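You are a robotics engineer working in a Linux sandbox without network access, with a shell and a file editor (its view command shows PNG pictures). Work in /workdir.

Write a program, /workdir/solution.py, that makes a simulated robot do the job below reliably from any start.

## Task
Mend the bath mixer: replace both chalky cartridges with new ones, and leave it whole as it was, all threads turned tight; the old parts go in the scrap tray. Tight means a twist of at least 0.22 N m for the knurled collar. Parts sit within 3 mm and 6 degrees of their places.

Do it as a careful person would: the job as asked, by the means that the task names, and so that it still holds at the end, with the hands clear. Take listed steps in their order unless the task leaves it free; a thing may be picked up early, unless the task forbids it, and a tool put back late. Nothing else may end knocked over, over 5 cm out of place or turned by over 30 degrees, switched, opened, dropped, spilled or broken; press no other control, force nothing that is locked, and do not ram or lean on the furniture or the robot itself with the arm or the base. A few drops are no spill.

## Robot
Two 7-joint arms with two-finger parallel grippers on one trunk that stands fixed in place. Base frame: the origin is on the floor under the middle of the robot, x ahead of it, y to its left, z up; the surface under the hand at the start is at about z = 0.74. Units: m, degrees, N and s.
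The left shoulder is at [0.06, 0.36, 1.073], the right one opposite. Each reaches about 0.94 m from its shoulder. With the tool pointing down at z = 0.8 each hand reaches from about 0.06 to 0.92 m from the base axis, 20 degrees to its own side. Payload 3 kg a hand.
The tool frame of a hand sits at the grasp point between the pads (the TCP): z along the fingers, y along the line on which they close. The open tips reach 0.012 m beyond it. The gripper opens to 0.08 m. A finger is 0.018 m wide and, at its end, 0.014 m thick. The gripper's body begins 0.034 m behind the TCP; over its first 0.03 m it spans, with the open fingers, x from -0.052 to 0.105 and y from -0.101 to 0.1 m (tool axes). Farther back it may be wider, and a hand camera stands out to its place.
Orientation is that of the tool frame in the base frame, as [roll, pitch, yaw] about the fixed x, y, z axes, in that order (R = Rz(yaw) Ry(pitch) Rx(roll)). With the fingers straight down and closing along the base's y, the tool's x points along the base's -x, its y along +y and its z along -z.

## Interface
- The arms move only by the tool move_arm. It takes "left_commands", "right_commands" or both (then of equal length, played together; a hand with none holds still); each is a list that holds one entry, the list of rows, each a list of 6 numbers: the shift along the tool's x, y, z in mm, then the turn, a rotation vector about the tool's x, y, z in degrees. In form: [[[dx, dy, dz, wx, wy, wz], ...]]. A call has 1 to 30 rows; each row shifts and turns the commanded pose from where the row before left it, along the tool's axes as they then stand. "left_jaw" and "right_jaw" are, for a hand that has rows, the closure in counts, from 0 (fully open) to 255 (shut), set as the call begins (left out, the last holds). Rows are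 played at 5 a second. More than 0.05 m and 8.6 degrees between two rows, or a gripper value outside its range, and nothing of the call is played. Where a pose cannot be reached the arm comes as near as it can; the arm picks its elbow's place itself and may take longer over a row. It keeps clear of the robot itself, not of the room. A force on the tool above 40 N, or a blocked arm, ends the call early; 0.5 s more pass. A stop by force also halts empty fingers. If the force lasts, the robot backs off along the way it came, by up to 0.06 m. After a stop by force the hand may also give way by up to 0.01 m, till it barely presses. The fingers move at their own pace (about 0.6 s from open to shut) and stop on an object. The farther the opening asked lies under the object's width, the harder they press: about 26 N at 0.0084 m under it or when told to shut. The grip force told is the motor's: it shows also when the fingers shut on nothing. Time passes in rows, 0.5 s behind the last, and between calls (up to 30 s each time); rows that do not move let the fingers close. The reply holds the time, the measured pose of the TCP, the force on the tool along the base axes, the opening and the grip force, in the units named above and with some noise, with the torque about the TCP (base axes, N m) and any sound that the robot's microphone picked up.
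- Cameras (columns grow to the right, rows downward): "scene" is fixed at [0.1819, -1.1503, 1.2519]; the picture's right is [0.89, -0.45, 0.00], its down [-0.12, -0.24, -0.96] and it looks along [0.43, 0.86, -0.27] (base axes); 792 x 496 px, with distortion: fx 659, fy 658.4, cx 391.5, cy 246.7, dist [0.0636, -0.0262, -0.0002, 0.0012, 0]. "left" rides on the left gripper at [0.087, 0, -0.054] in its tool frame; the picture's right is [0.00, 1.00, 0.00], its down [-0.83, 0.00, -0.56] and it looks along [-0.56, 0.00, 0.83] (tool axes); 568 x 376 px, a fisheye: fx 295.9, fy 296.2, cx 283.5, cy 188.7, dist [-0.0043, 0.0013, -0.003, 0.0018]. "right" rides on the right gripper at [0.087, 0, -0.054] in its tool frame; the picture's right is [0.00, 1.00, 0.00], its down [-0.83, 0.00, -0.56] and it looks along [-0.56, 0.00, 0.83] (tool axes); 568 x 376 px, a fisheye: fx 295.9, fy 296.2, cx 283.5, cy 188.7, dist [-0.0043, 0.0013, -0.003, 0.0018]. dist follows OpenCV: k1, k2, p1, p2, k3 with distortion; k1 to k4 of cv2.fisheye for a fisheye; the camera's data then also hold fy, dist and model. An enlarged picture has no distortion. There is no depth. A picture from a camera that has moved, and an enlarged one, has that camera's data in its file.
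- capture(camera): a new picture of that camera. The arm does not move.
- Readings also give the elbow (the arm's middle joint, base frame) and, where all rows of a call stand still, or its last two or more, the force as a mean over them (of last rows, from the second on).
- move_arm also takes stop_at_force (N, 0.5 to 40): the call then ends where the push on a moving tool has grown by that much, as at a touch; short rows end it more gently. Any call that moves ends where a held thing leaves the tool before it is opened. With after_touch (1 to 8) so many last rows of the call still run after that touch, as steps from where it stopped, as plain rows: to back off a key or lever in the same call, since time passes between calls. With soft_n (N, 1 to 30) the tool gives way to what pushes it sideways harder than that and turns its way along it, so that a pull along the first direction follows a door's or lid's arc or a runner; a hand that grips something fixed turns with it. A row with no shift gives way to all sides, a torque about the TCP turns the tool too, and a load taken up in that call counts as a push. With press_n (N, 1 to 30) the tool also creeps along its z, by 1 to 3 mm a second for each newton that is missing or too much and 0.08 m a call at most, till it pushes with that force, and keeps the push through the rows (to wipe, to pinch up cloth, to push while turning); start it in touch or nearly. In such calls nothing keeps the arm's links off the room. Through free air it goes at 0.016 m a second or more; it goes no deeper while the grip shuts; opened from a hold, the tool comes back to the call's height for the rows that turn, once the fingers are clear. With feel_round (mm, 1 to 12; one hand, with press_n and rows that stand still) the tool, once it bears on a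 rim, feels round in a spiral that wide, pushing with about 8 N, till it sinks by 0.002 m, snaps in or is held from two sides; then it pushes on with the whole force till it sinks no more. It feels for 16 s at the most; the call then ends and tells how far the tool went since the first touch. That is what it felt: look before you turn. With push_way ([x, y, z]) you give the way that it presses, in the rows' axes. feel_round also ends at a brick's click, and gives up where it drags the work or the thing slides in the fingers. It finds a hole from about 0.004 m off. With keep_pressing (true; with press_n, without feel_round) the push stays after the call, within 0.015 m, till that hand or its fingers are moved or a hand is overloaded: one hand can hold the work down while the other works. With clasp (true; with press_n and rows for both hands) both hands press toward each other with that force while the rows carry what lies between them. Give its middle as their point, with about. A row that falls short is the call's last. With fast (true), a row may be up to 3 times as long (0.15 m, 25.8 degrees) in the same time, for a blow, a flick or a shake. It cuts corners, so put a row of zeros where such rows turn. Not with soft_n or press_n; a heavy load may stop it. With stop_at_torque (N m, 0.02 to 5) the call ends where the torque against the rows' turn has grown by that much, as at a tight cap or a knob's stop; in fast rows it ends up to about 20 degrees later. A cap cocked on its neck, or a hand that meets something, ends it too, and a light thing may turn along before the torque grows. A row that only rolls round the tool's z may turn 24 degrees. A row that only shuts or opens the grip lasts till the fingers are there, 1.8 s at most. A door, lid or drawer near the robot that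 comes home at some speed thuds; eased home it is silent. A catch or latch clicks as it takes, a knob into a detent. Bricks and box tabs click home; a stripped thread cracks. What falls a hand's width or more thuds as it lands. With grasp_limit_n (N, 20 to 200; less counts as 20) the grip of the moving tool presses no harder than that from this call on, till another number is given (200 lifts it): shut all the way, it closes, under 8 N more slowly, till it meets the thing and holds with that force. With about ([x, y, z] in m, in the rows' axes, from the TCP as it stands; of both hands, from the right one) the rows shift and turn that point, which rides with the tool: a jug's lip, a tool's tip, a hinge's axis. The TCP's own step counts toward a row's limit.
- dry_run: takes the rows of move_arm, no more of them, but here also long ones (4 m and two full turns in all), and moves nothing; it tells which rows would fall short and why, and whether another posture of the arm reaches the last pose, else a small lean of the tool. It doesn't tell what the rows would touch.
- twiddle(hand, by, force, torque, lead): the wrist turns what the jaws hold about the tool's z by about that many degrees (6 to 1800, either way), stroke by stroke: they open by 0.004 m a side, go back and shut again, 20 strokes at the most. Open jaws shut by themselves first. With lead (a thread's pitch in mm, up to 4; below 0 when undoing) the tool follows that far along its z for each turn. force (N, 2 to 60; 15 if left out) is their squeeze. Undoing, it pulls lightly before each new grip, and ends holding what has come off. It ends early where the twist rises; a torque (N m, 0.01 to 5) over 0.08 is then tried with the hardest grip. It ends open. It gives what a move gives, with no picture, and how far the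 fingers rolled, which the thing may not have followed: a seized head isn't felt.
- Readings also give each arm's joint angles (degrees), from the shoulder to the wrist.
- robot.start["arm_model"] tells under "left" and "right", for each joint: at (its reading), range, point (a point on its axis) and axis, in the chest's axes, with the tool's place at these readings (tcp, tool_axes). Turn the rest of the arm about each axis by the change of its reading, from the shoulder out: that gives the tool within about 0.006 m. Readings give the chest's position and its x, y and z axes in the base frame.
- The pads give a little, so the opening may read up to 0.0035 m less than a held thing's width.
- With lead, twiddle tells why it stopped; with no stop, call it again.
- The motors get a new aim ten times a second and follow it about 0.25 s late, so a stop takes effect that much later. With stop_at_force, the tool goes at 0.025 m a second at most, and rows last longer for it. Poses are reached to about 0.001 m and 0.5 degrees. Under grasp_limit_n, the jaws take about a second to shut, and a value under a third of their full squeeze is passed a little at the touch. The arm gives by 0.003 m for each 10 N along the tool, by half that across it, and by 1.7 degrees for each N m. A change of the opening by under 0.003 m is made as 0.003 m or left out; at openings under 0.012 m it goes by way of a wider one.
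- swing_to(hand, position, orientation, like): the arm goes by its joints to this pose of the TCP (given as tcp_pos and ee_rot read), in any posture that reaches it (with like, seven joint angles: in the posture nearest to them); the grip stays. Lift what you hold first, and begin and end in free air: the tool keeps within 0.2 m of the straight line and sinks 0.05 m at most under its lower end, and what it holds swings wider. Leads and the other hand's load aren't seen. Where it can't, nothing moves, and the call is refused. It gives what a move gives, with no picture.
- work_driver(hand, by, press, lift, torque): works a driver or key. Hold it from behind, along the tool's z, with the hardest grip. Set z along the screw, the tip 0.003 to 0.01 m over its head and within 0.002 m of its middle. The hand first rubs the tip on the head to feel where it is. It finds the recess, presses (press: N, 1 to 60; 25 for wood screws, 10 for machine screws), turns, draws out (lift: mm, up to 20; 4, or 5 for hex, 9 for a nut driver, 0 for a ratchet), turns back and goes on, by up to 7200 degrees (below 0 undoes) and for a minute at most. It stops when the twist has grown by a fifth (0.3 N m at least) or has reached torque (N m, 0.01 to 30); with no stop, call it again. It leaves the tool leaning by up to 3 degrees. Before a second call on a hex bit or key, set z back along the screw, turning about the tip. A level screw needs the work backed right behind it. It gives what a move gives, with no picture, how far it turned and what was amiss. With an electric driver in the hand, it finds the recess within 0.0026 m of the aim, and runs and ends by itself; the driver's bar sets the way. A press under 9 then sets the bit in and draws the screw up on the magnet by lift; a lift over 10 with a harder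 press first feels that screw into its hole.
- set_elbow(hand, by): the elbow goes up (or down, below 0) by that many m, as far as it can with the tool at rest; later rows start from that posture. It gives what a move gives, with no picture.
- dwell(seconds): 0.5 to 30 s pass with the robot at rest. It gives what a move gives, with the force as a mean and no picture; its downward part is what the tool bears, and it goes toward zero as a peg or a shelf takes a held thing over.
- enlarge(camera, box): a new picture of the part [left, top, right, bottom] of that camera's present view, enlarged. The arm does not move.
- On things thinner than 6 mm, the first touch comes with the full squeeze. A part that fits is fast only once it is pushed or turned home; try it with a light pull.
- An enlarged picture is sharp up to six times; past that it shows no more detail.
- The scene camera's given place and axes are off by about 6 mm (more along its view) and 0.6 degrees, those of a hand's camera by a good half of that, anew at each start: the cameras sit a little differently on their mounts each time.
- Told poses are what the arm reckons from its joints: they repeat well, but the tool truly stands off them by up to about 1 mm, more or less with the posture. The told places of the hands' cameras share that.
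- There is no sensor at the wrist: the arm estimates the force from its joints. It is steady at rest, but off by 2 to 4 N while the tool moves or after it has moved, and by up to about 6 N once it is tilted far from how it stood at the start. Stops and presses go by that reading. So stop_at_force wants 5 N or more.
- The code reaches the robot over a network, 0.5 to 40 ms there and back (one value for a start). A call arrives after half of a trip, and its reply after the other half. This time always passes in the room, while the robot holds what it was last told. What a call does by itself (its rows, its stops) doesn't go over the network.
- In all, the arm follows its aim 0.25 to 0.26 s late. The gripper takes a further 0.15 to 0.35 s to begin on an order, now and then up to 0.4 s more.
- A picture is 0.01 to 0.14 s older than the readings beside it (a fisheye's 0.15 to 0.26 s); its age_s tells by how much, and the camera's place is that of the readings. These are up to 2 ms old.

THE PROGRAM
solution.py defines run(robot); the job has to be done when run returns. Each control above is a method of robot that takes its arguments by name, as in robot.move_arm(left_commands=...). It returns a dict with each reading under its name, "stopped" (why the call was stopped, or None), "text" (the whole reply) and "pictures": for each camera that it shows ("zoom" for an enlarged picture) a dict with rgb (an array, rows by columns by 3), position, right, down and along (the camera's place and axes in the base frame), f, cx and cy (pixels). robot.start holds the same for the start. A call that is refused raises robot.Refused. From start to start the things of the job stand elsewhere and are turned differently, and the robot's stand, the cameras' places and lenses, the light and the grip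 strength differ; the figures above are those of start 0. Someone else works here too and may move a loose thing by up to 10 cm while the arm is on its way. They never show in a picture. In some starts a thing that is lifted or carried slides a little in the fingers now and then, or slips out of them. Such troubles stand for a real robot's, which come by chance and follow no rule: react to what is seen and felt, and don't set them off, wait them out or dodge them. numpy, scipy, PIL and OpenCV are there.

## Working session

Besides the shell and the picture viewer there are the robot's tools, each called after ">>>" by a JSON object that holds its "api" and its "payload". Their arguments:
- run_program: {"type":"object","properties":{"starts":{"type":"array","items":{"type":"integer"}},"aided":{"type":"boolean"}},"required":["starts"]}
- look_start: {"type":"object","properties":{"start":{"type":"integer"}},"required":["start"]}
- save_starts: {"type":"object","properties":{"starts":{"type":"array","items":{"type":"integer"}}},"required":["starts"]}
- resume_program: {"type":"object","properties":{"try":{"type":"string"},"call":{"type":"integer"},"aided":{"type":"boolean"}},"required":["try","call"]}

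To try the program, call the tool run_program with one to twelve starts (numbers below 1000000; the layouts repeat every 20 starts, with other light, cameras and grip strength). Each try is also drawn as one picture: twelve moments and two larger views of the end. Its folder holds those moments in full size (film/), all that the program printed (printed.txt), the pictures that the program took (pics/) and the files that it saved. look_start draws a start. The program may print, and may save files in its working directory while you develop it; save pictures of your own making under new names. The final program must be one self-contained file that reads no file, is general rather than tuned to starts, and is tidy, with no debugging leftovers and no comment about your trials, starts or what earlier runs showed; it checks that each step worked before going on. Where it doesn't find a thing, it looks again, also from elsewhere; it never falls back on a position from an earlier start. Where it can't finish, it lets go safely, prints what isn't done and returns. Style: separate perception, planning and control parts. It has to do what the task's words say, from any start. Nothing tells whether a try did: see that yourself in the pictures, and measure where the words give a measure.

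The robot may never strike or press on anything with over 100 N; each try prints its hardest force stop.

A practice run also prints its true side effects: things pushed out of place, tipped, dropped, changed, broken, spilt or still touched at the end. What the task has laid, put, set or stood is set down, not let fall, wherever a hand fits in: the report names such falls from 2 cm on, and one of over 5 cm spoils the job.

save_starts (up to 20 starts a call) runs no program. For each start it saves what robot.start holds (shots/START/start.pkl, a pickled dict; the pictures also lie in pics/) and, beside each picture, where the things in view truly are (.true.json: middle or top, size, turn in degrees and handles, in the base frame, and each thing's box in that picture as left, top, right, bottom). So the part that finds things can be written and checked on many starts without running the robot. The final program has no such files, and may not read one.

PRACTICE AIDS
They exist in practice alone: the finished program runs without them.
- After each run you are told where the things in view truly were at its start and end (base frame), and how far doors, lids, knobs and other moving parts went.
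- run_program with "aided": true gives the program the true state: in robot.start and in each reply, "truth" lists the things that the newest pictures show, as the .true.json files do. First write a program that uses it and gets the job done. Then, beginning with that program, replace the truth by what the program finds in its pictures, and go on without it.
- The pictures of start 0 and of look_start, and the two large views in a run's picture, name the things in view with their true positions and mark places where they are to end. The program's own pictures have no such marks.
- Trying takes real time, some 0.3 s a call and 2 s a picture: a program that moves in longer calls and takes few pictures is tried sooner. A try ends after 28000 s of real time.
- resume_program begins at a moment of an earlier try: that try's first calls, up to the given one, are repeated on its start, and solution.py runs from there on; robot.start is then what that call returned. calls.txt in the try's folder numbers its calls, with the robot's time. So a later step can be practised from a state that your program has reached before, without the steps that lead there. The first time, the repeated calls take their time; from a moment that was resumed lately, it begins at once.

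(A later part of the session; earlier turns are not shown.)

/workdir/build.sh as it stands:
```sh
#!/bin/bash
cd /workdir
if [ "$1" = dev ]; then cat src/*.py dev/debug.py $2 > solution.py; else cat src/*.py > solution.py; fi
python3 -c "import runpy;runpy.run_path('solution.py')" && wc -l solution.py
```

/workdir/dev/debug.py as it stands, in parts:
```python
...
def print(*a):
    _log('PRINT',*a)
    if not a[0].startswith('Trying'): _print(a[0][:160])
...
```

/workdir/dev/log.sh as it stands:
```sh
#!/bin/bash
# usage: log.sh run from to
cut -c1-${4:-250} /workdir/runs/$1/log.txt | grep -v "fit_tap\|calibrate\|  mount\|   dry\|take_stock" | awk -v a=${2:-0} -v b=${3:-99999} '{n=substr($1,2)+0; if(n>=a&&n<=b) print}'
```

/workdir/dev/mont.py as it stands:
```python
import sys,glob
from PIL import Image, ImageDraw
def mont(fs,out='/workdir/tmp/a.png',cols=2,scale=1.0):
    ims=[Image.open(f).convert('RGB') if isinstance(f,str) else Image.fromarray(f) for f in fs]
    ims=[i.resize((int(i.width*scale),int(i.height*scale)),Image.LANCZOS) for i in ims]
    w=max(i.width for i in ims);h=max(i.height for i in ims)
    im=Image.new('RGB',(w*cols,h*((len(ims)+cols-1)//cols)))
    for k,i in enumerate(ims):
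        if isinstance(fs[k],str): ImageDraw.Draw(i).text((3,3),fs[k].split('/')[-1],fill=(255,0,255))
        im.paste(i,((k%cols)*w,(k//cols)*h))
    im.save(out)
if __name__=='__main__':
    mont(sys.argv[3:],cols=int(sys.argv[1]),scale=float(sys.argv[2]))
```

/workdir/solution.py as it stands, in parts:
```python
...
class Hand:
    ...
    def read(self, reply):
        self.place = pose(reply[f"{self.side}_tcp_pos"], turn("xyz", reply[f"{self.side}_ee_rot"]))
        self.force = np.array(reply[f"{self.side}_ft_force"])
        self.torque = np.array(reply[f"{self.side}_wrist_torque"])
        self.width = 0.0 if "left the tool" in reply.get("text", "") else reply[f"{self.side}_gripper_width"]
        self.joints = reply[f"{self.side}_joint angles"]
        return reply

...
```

View /workdir/runs/031_start21/film.png

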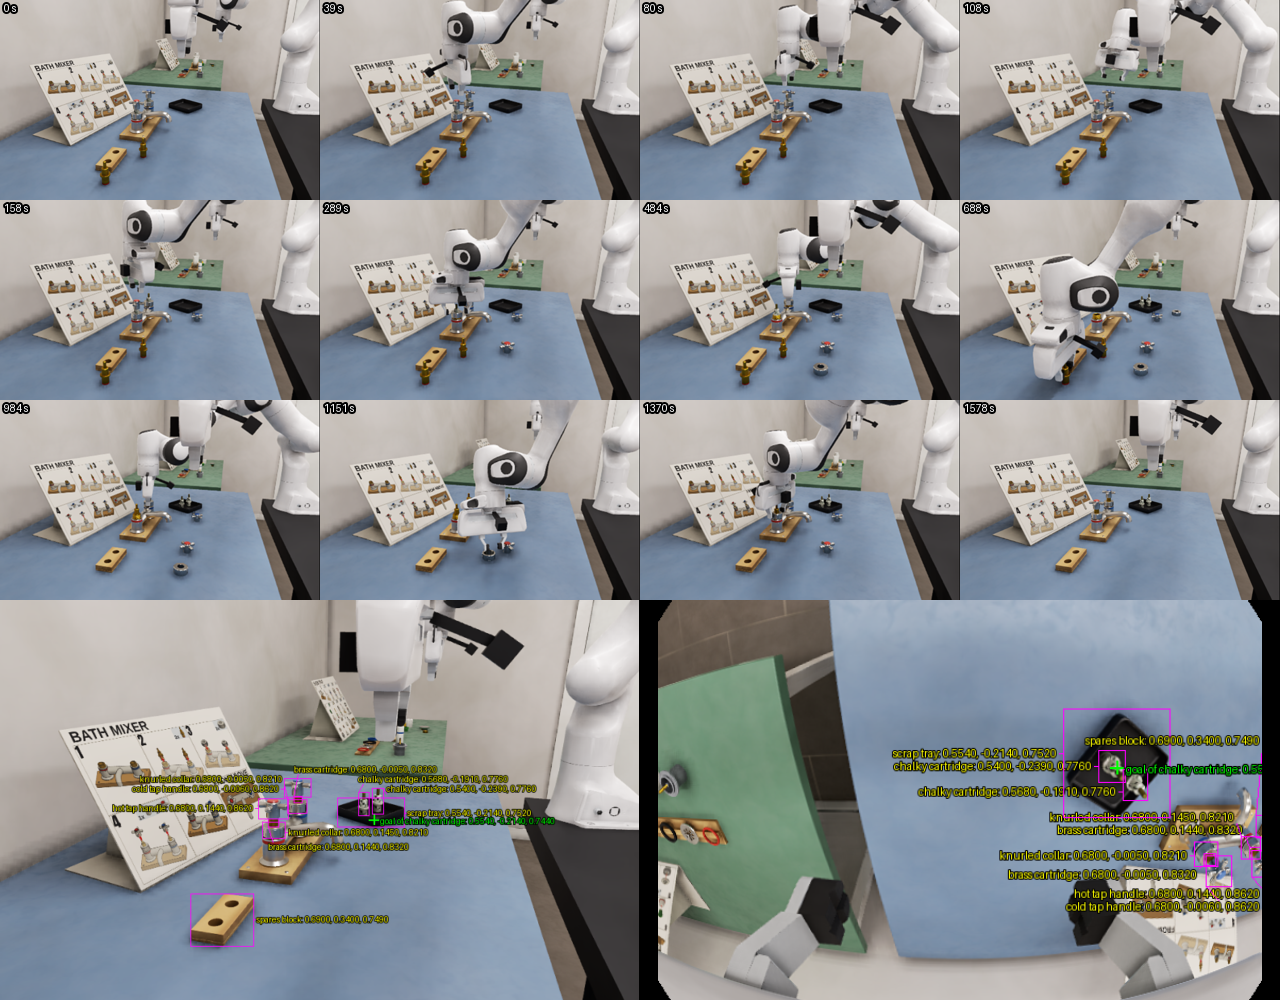

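```bash
cd /workdir && dev/log.sh 031_start23 465 640 420 | grep -v "fit_tap"; grep -il "crack" runs/0[23]*/log.txt | head; grep -ho "heard[^']*\|sound[^']*" runs/03*/log.txt runs/029*/log.txt | sort | uniq -c
```

```text
[466 t980]    twiddle right {'by': 360, 'force': 30, 'lead': 2.0, 'torque': 0.308} p [0.6799, -0.1055, 0.8369] [179.2, 0.4, -120.2] F [1.5, -1.0, 1.4] T [0.23, 0.08, -0.05] w 0.0602 g 0.1  ['fingers rolled: 360.0', 'strokes: 4']
[466 t980] regrip ['right', 'cold tap']
[468 t982]   fit123 check_on_tap cold collar sup 0.76 [ 0.6801 -0.1049  0.8162] tilt 0.4 yaw 120 moved [-0.5 -0.7 -3.6] err [0.1 0.2 2.7] 0.5s
[473 t1027]    twiddle right {'by': 360, 'force': 30, 'lead': 2.0, 'torque': 0.308} p [0.6805, -0.1052, 0.8346] [178.6, 0.1, -138.8] F [1.7, -0.2, -0.8] T [0.12, 0.09, -0.01] w 0.0598 g 0.1  ['fingers rolled: 360.0', 'strokes: 5']
[473 t1027] regrip ['right', 'cold tap']
[475 t1029]   fit125 check_on_tap cold collar sup 0.74 [ 0.6801 -0.105   0.8143] tilt 0.4 yaw 120 moved [-0.6 -0.6 -0.1] err [0.1 0.1 2.8] 0.5s
[479 t1047]    twiddle right {'by': 360, 'force': 30, 'lead': 2.0, 'torque': 0.308} p [0.681, -0.1046, 0.8341] [178.4, -0.1, -143.9] F [2.1, -0.9, -0.2] T [0.11, 0.14, -0.04] w 0.0595 g 0.0 STOP ['fingers rolled: 1.0', 'strokes: 2', 'stopped: the twist at the wrist rose to the torque asked for']
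[479 t1047] regrip ['right', 'cold tap']
[481 t1049]   fit127 check_on_tap cold collar sup 0.77 [ 0.6802 -0.1047  0.8139] tilt 0.4 yaw 120 moved [-0.5 -0.5 -0.2] err [0.2 0.4 2.4] 0.5s
[489 t1072]    twiddle right {'by': 360, 'force': 30, 'lead': 2.0, 'torque': 0.308} p [0.6797, -0.1047, 0.8348] [178.4, -0.9, 179.9] F [2.3, -0.1, -0.2] T [0.1, 0.0, -0.03] w 0.0605 g 0.1 STOP ['fingers rolled: 21.0', 'strokes: 2', 'stopped: the twist at the wrist rose to the torque asked for']
[489 t1072] regrip ['right', 'cold tap']
[491 t1074]   fit129 check_on_tap cold collar sup 0.72 [ 0.68   -0.1047  0.8139] tilt 0.8 yaw 120 moved [-0.7 -0.5  0. ] err [0.2 0.2 2.4] 0.5s
[498 t1109]    twiddle right {'by': 360, 'force': 30, 'lead': 2.0, 'torque': 0.308} p [0.6798, -0.1061, 0.8351] [179.2, 0.6, -118.7] F [2.4, -1.5, 1.0] T [0.33, 0.09, -0.08] w 0.0605 g 0.1 STOP ['fingers rolled: 93.0', 'strokes: 4', 'stopped: the twist at the wrist rose to the torque asked for']
[498 t1109] regrip ['right', 'cold tap']
[500 t1111]   fit131 check_on_tap cold collar sup 0.72 [ 0.6801 -0.105   0.8142] tilt 0.5 yaw 120 moved [-0.5 -0.9 -0.2] err [0.1 0.1 2.7] 0.5s
[508 t1145]    twiddle right {'by': 360, 'force': 30, 'lead': 2.0, 'torque': 0.308} p [0.6806, -0.1045, 0.8342] [179.9, -0.9, 146.6] F [1.3, -1.4, -0.4] T [0.24, 0.08, -0.06] w 0.0609 g 0.0 STOP ['fingers rolled: 75.0', 'strokes: 4', 'stopped: the twist at the wrist rose to the torque asked for']
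[508 t1145] regrip ['right', 'cold tap']
[510 t1147]   fit133 check_on_tap cold collar sup 0.64 [ 0.6809 -0.1046  0.8139] tilt 0.2 yaw 120 moved [-0.9  0.7 -0.5] err [0.9 0.4 2.4] 0.5s
[513 t1168]    twiddle right {'by': 360, 'force': 30, 'lead': 2.0, 'torque': 0.308} p [0.68, -0.1041, 0.8347] [180.0, -1.0, 144.0] F [1.5, -1.2, 0.2] T [0.27, 0.13, -0.05] w 0.0602 g 0.1 STOP ['fingers rolled: 42.0', 'strokes: 2', 'stopped: the twist at the wrist rose to the torque asked for']
[513 t1168] regrip ['right', 'cold tap']
[515 t1170]   fit135 check_on_tap cold collar sup 0.70 [ 0.6806 -0.1046  0.8137] tilt 0.2 yaw 120 moved [-1.   0.8 -0.1] err [0.6 0.4 2.2] 0.6s
[522 t1191]    twiddle right {'by': 360, 'force': 30, 'lead': 2.0, 'torque': 0.308} p [0.6802, -0.1041, 0.8348] [-178.9, -1.0, 119.5] F [1.2, -0.2, 2.4] T [0.1, -0.06, 0.01] w 0.0605 g 0.1 STOP ['fingers rolled: 1.0', 'strokes: 2', 'stopped: the twist at the wrist rose to the torque asked for']
[522 t1191] release ['right', 'cold collar', 'cold tap']
[526 t1195]   fit137 check_on_tap cold collar sup 0.74 [ 0.6806 -0.1045  0.8138] tilt 0.7 yaw 120 moved [-0.2  0.4 -1.5] err [0.6 0.4 2.3] 0.7s
[526 t1195] plan ['hot collar']
[529 t1202]    -> left [0.4815 0.2404 0.7605] yaw 0 lean 0 0.013000000000000001 0.064 None
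[529 t1202] pick ['hot collar']
[532 t1208]    lost [] strays [] leaflet True
[534 t1210]   fit138 check hot collar sup 0.76 [0.4813 0.2405 0.7403] tilt 0.2 yaw 60 moved [-0.2  0.1  0.3] err [-0.7  0.5 -0.2] 0.7s
[536 t1216]    move_arm left {'stop_at_force': 9} p [0.4815, 0.2404, 0.761] [180.0, 0.0, 179.7] F [-1.3, -0.1, 1.2] T [-0.06, -0.06, 0.13] w 0.0639 g 0.0  []
[539 t1219]   fit139 check_grip hot collar sup 0.72 [0.4804 0.2408 0.7609] tilt 0.4 yaw 60 moved [-0.7 -0.1  0.9] err [-0.6 -0.2  0.4] 0.8s
[540 t1219] fit_on ['left', 'hot collar', 'hot tap']
[544 t1228]   fit140 check_grip hot collar sup 0.69 [0.6806 0.0461 0.8799] tilt 0.4 yaw 59 moved [-0.1 -0.3 -0.3] err [-1.3  0.   0.4] 0.6s
[547 t1231]   fit142 check_grip hot collar sup 0.71 [0.6797 0.0448 0.8364] tilt 0.1 yaw 60 moved [-0.2 -0.2  0.2] err [-1.4  0.8  0.9] 0.6s
[559 t1246]   fit144 check_grip hot collar sup 0.70 [0.6786 0.0453 0.8754] tilt 0.1 yaw 60 moved [ 0.4 -0.  -0.1] err [-1.4  0.3  0.9] 0.6s
[562 t1250]   fit146 check_grip hot collar sup 0.70 [0.6797 0.0457 0.8354] tilt 0.1 yaw 59 moved [-0.2 -0.1  0. ] err [-1.3  0.6  0.9] 0.7s
[574 t1265] release ['left', 'hot collar', 'hot tap']
[578 t1269]   fit149 check_on_tap hot collar sup 0.78 [0.6798 0.0456 0.819 ] tilt 0.3 yaw 60 moved [-0.3 -0.   0.3] err [-0.2  0.6  1.5] 0.7s
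[578 t1269] tighten ['hot tap']
[582 t1275]   fit151 check_on_tap hot collar sup 0.77 [0.6801 0.0458 0.8178] tilt 0.4 yaw 60 moved [-0.2  0.3  0.1] err [0.1 0.8 0.3] 0.7s
[584 t1282]    move_arm left {'stop_at_force': 9} p [0.6807, 0.0458, 0.8383] [179.9, 0.1, 120.0] F [-1.3, -0.4, 0.6] T [0.02, -0.21, 0.01] w 0.0632 g 0.0  []
[586 t1304]    twiddle left {'by': 360, 'force': 30, 'lead': 2.0, 'torque': 0.308} p [0.68, 0.0459, 0.836] [-179.9, 0.1, -60.3] F [-0.8, 0.3, -1.6] T [-0.08, -0.1, 0.04] w 0.0605 g 0.0  ['fingers rolled: 360.0', 'strokes: 3']
[586 t1304] regrip ['left', 'hot tap']
[589 t1307]   fit153 check_on_tap hot collar sup 0.78 [0.6803 0.0449 0.8164] tilt 0.5 yaw 60 moved [-0.   0.1 -0. ] err [ 0.2 -0.1  0.9] 0.5s
[593 t1342]    twiddle left {'by': 360, 'force': 30, 'lead': 2.0, 'torque': 0.308} p [0.6799, 0.0458, 0.8357] [-179.9, -0.2, -15.5] F [-2.9, 0.2, -1.3] T [0.01, -0.2, -0.14] w 0.0598 g 0.1  ['fingers rolled: 360.0', 'strokes: 3']
[593 t1342] regrip ['left', 'hot tap']
[595 t1344]   fit155 check_on_tap hot collar sup 0.77 [0.6799 0.0451 0.8141] tilt 0.2 yaw 60 moved [ 0.6 -0.1 -3.7] err [-0.1  0.1  0.6] 0.5s
[599 t1378]    twiddle left {'by': 360, 'force': 30, 'lead': 2.0, 'torque': 0.308} p [0.6798, 0.0457, 0.8335] [-179.7, -0.3, -15.4] F [-1.1, -1.8, -1.7] T [0.05, 0.05, 0.04] w 0.0595 g 0.2  ['fingers rolled: 360.0', 'strokes: 3']
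[599 t1378] regrip ['left', 'hot tap']
[601 t1380]   fit157 check_on_tap hot collar sup 0.77 [0.6801 0.045  0.812 ] tilt 0.3 yaw 60 moved [ 0.8 -0.1 -1.9] err [ 0.  -0.   0.5] 0.6s
[605 t1398]    twiddle left {'by': 360, 'force': 30, 'lead': 2.0, 'torque': 0.308} p [0.6799, 0.0457, 0.8328] [179.7, 0.1, -19.3] F [-2.9, -0.5, -1.9] T [-0.01, -0.23, 0.02] w 0.0585 g 0.0 STOP ['fingers rolled: 1.0', 'strokes: 2', 'stopped: the twist at the wrist rose to the torque asked for']
[605 t1398] regrip ['left', 'hot tap']
[607 t1399]   fit159 check_on_tap hot collar sup 0.74 [0.6802 0.0452 0.8123] tilt 0.3 yaw 60 moved [ 0.8 -0.2 -0. ] err [0.2 0.2 0.8] 0.5s
[612 t1430]    twiddle left {'by': 360, 'force': 30, 'lead': 2.0, 'torque': 0.308} p [0.6802, 0.0461, 0.8324] [-179.2, 0.2, 129.1] F [-2.4, 0.2, -0.3] T [-0.16, -0.32, -0.01] w 0.0605 g 0.0 STOP ['fingers rolled: 18.0', 'strokes: 2', 'stopped: the twist at the wrist rose to the torque asked for']
[612 t1430] regrip ['left', 'hot tap']
[614 t1431]   fit161 check_on_tap hot collar sup 0.74 [0.6798 0.046  0.8121] tilt 0.3 yaw 60 moved [-0.5  0.5 -0.2] err [-0.2  1.   0.6] 0.5s
[617 t1452]    twiddle left {'by': 360, 'force': 30, 'lead': 2.0, 'torque': 0.308} p [0.6807, 0.0459, 0.8326] [-179.9, 0.7, 4.6] F [-2.9, -1.1, 0.2] T [0.04, -0.27, -0.16] w 0.0609 g 0.0 STOP ['fingers rolled: 83.0', 'strokes: 3', 'stopped: the twist at the wrist rose to the torque asked for']
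[617 t1452] regrip ['left', 'hot tap']
[619 t1454]   fit163 check_on_tap hot collar sup 0.77 [0.6804 0.045  0.8121] tilt 0.4 yaw 60 moved [0.7 0.2 0.1] err [0.4 0.  0.6] 0.5s
[623 t1506]    twiddle left {'by': 360, 'force': 30, 'lead': 2.0, 'torque': 0.308} p [0.6796, 0.047, 0.8336] [-180.0, 0.0, 117.0] F [-2.2, 0.1, -1.3] T [-0.08, -0.27, -0.03] w 0.0605 g 0.0 STOP ['fingers rolled: 231.0', 'strokes: 6', 'stopped: the twist at the wrist rose to the torque asked for']
[623 t1506] regrip ['left', 'hot tap']
[625 t1507]   fit165 check_on_tap hot collar sup 0.71 [0.68   0.046  0.8123] tilt 0.3 yaw 60 moved [-0.3  0.5 -0.2] err [0.  1.  0.8] 0.5s
[629 t1526]    twiddle left {'by': 360, 'force': 30, 'lead': 2.0, 'torque': 0.308} p [0.6803, 0.0453, 0.8327] [180.0, 0.2, 96.6] F [-1.4, -0.8, 0.3] T [-0.05, -0.19, -0.04] w 0.0595 g 0.0 STOP ['fingers rolled: 1.0', 'strokes: 2', 'stopped: the twist at the wrist rose to the torque asked for']
[629 t1526] release ['left', 'hot collar', 'hot tap']
[633 t1530]   fit167 check_on_tap hot collar sup 0.77 [0.681  0.0457 0.8131] tilt 0.5 yaw 60 moved [-0.1  0.6  0.2] err [1.  0.6 1.6] 0.6s
[633 t1530] plan ['hot handle']
[634 t1530]    -> left [0.4606 0.119  0.76  ] yaw 0 lean 0 0.02 0.055 None
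[634 t1530] pick ['hot handle']
[638 t1538]    lost [] strays [] leaflet True
[640 t1541]   fit168 check hot handle sup 0.65 [0.4607 0.1197 0.7395] tilt 0.2 yaw -45 moved [ 0.1  0.7 -0.5] err [-0.4  0.7 -1. ] 1.1s
```

```bash
cd /workdir && ls -t tmp | head -40; ls pics | head; ls runs/031_start21/pics | head -20
```

```text
pk.py
a.png
o1603.jpg
o1599.jpg
o650.jpg
o646.jpg
o286.jpg
o282.jpg
b.png
scenes18.png
scenes12.png
scenes6.png
scenes0.png
000_left.json
000_left.png
000_right.json
000_right.png
000_scene.json
000_scene.png
007_left.json
007_left.png
008_zoom.json
008_zoom.png
009_zoom.json
009_zoom.png
010_zoom.json
010_zoom.png
011_zoom.json
011_zoom.png
013_zoom.json
013_zoom.png
017_zoom.json
017_zoom.png
```

```bash
cd /workdir && ls runs/031_start21/film | head -20; python3 -c "
from PIL import Image
im=Image.open('runs/031_start21/pics/007_left.png'); print(im.size)
"; python3 dev/mont.py 3 1.0 runs/031_start21/pics/007_left.png runs/031_start21/pics/008_zoom.png runs/031_start21/pics/009_zoom.png runs/031_start21/pics/000_left.png runs/031_start21/pics/000_right.png; ls pics | wc -l; ls /workdir/*.png 2>/dev/null; ls runs/001*/pics runs/002*/pics 2>/dev/null | head -40
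```

```text
00_0s.png
01_39s.png
02_80s.png
03_108s.png
04_158s.png
05_289s.png
06_484s.png
07_688s.png
08_984s.png
09_1151s.png
10_1370s.png
11_1578s.png
(568, 376)
0
```

```bash
cd /workdir && python3 -c "
from PIL import Image
im=Image.open('runs/031_start21/film/00_0s.png'); print(im.size)
w,h=im.size
im.crop((int(w*0.05),int(h*0.22),int(w*0.48),int(h*0.85))).resize((1300,1190),Image.LANCZOS).save('tmp/a.png')
"; ls runs | head -20
```

```text
(640, 400)
016_start17
016_start2
016_start3
016_start7
017_start3
018_start2
019_start2
020_start2
021_start0
021_start1
021_start10
021_start11
021_start17
021_start2
021_start4
021_start5
021_start6
021_start7
021_start8
021_start9
```

View /workdir/tmp/a.png

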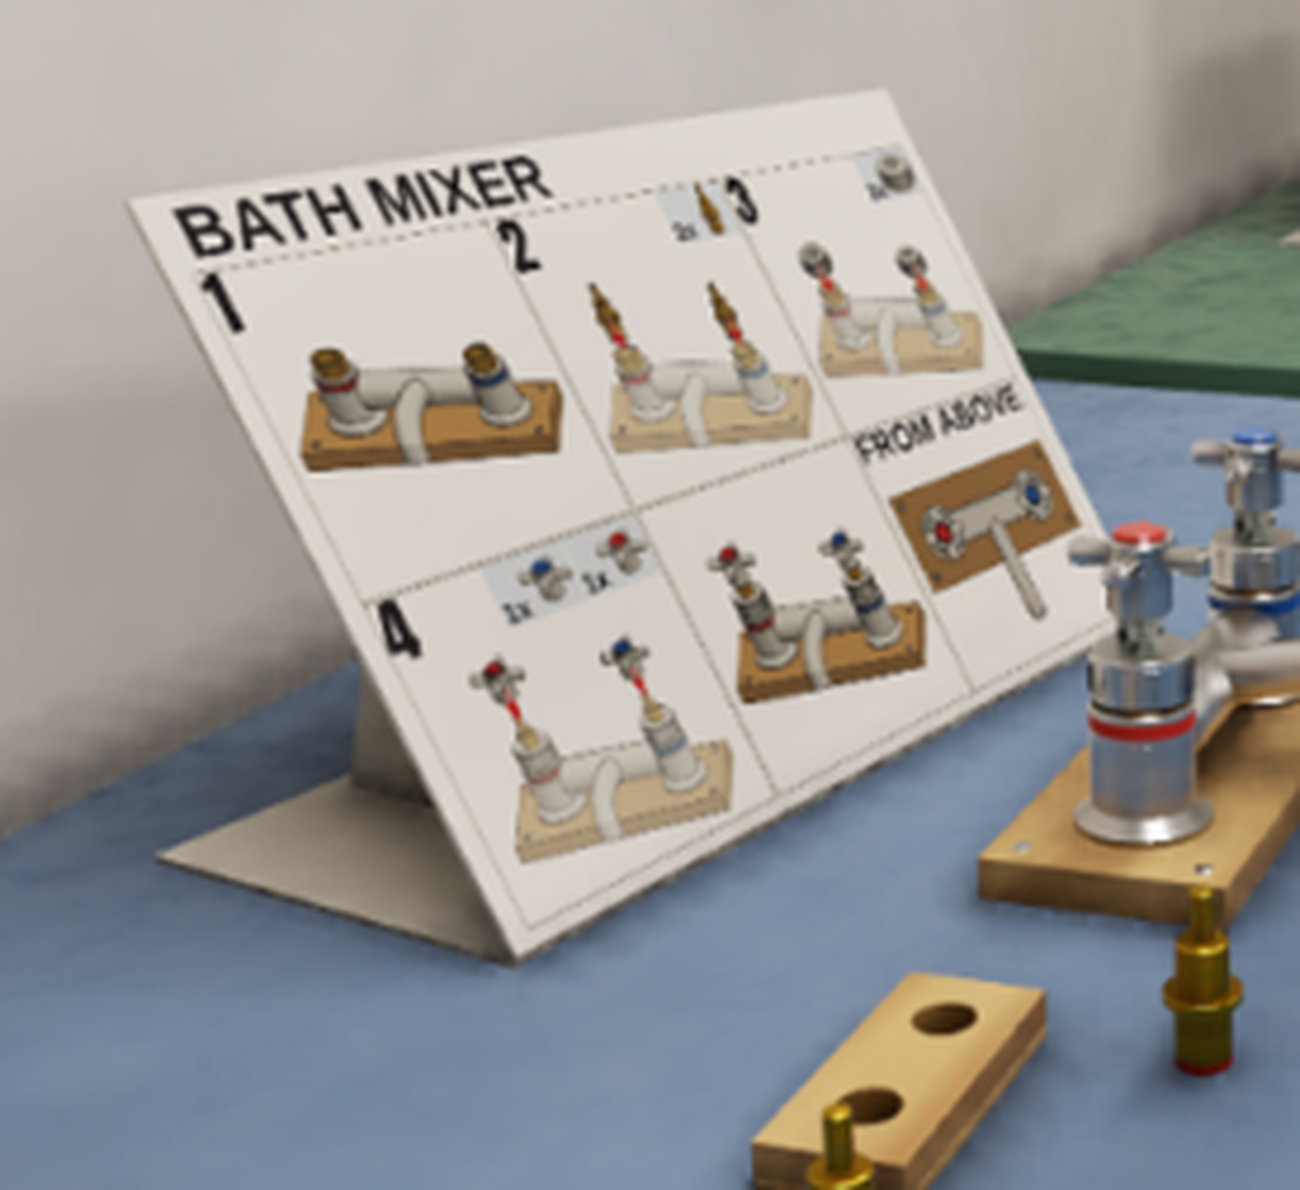

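```bash
cd /workdir && for f in src/*.py; do awk -v f=$f 'length>120 {print f":"NR": "length}' $f; done; python3 -m pyflakes --version 2>&1 | head -1; python3 -m pycodestyle --version 2>&1 | head -1; ./build.sh; python3 - <<'E'
import ast,re,collections
s=open('/workdir/solution.py').read()
t=ast.parse(s)
names=collections.Counter(re.findall(r'[A-Za-z_][A-Za-z_0-9]*',s))
for n in ast.walk(t):
    if isinstance(n,(ast.FunctionDef,ast.ClassDef)) and names[n.name]<2: print('unused',n.name)
    if isinstance(n,ast.Assign):
        for x in ast.walk(n):
            if isinstance(x,ast.Name) and isinstance(x.ctx,ast.Store) and names[x.id]<2: print('unused var',x.id)
            if isinstance(x,ast.Attribute) and isinstance(x.ctx,ast.Store) and names[x.attr]<2: print('unused attr',x.attr)
    if isinstance(n,ast.FunctionDef):
        loads={x.id for x in ast.walk(n) if isinstance(x,ast.Name) and isinstance(x.ctx,ast.Load)}
        for x in ast.walk(n):
            if isinstance(x,ast.Name) and isinstance(x.ctx,ast.Store) and x.id not in loads and x.id!='_': print('unused local',n.name,x.id)
        for a in n.args.args:
            if a.arg not in loads and a.arg!='self': print('unused arg',n.name,a.arg)
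E
grep -n "\.torque" src/*.py
```

```text
src/20_view.py:103: 124
src/30_world.py:149: 127
src/30_world.py:235: 124
src/30_world.py:277: 126
src/30_world.py:280: 128
src/30_world.py:317: 123
src/30_world.py:320: 123
src/30_world.py:333: 127
src/30_world.py:351: 122
src/30_world.py:371: 122
src/30_world.py:377: 134
src/30_world.py:383: 136
src/30_world.py:414: 121
src/30_world.py:429: 125
src/40_planning.py:75: 123
src/40_planning.py:218: 121
src/40_planning.py:312: 137
src/40_planning.py:313: 132
src/40_planning.py:329: 129
src/40_planning.py:354: 121
src/40_planning.py:370: 123
src/40_planning.py:379: 121
src/50_control.py:120: 128
src/60_job.py:53: 124
src/60_job.py:219: 123
python3.13: No module named pyflakes
python3.13: No module named pycodestyle
2145 solution.py
unused run
unused arg edges eye
src/50_control.py:28:        self.torque = np.array(reply[f"{self.side}_wrist_torque"])
```

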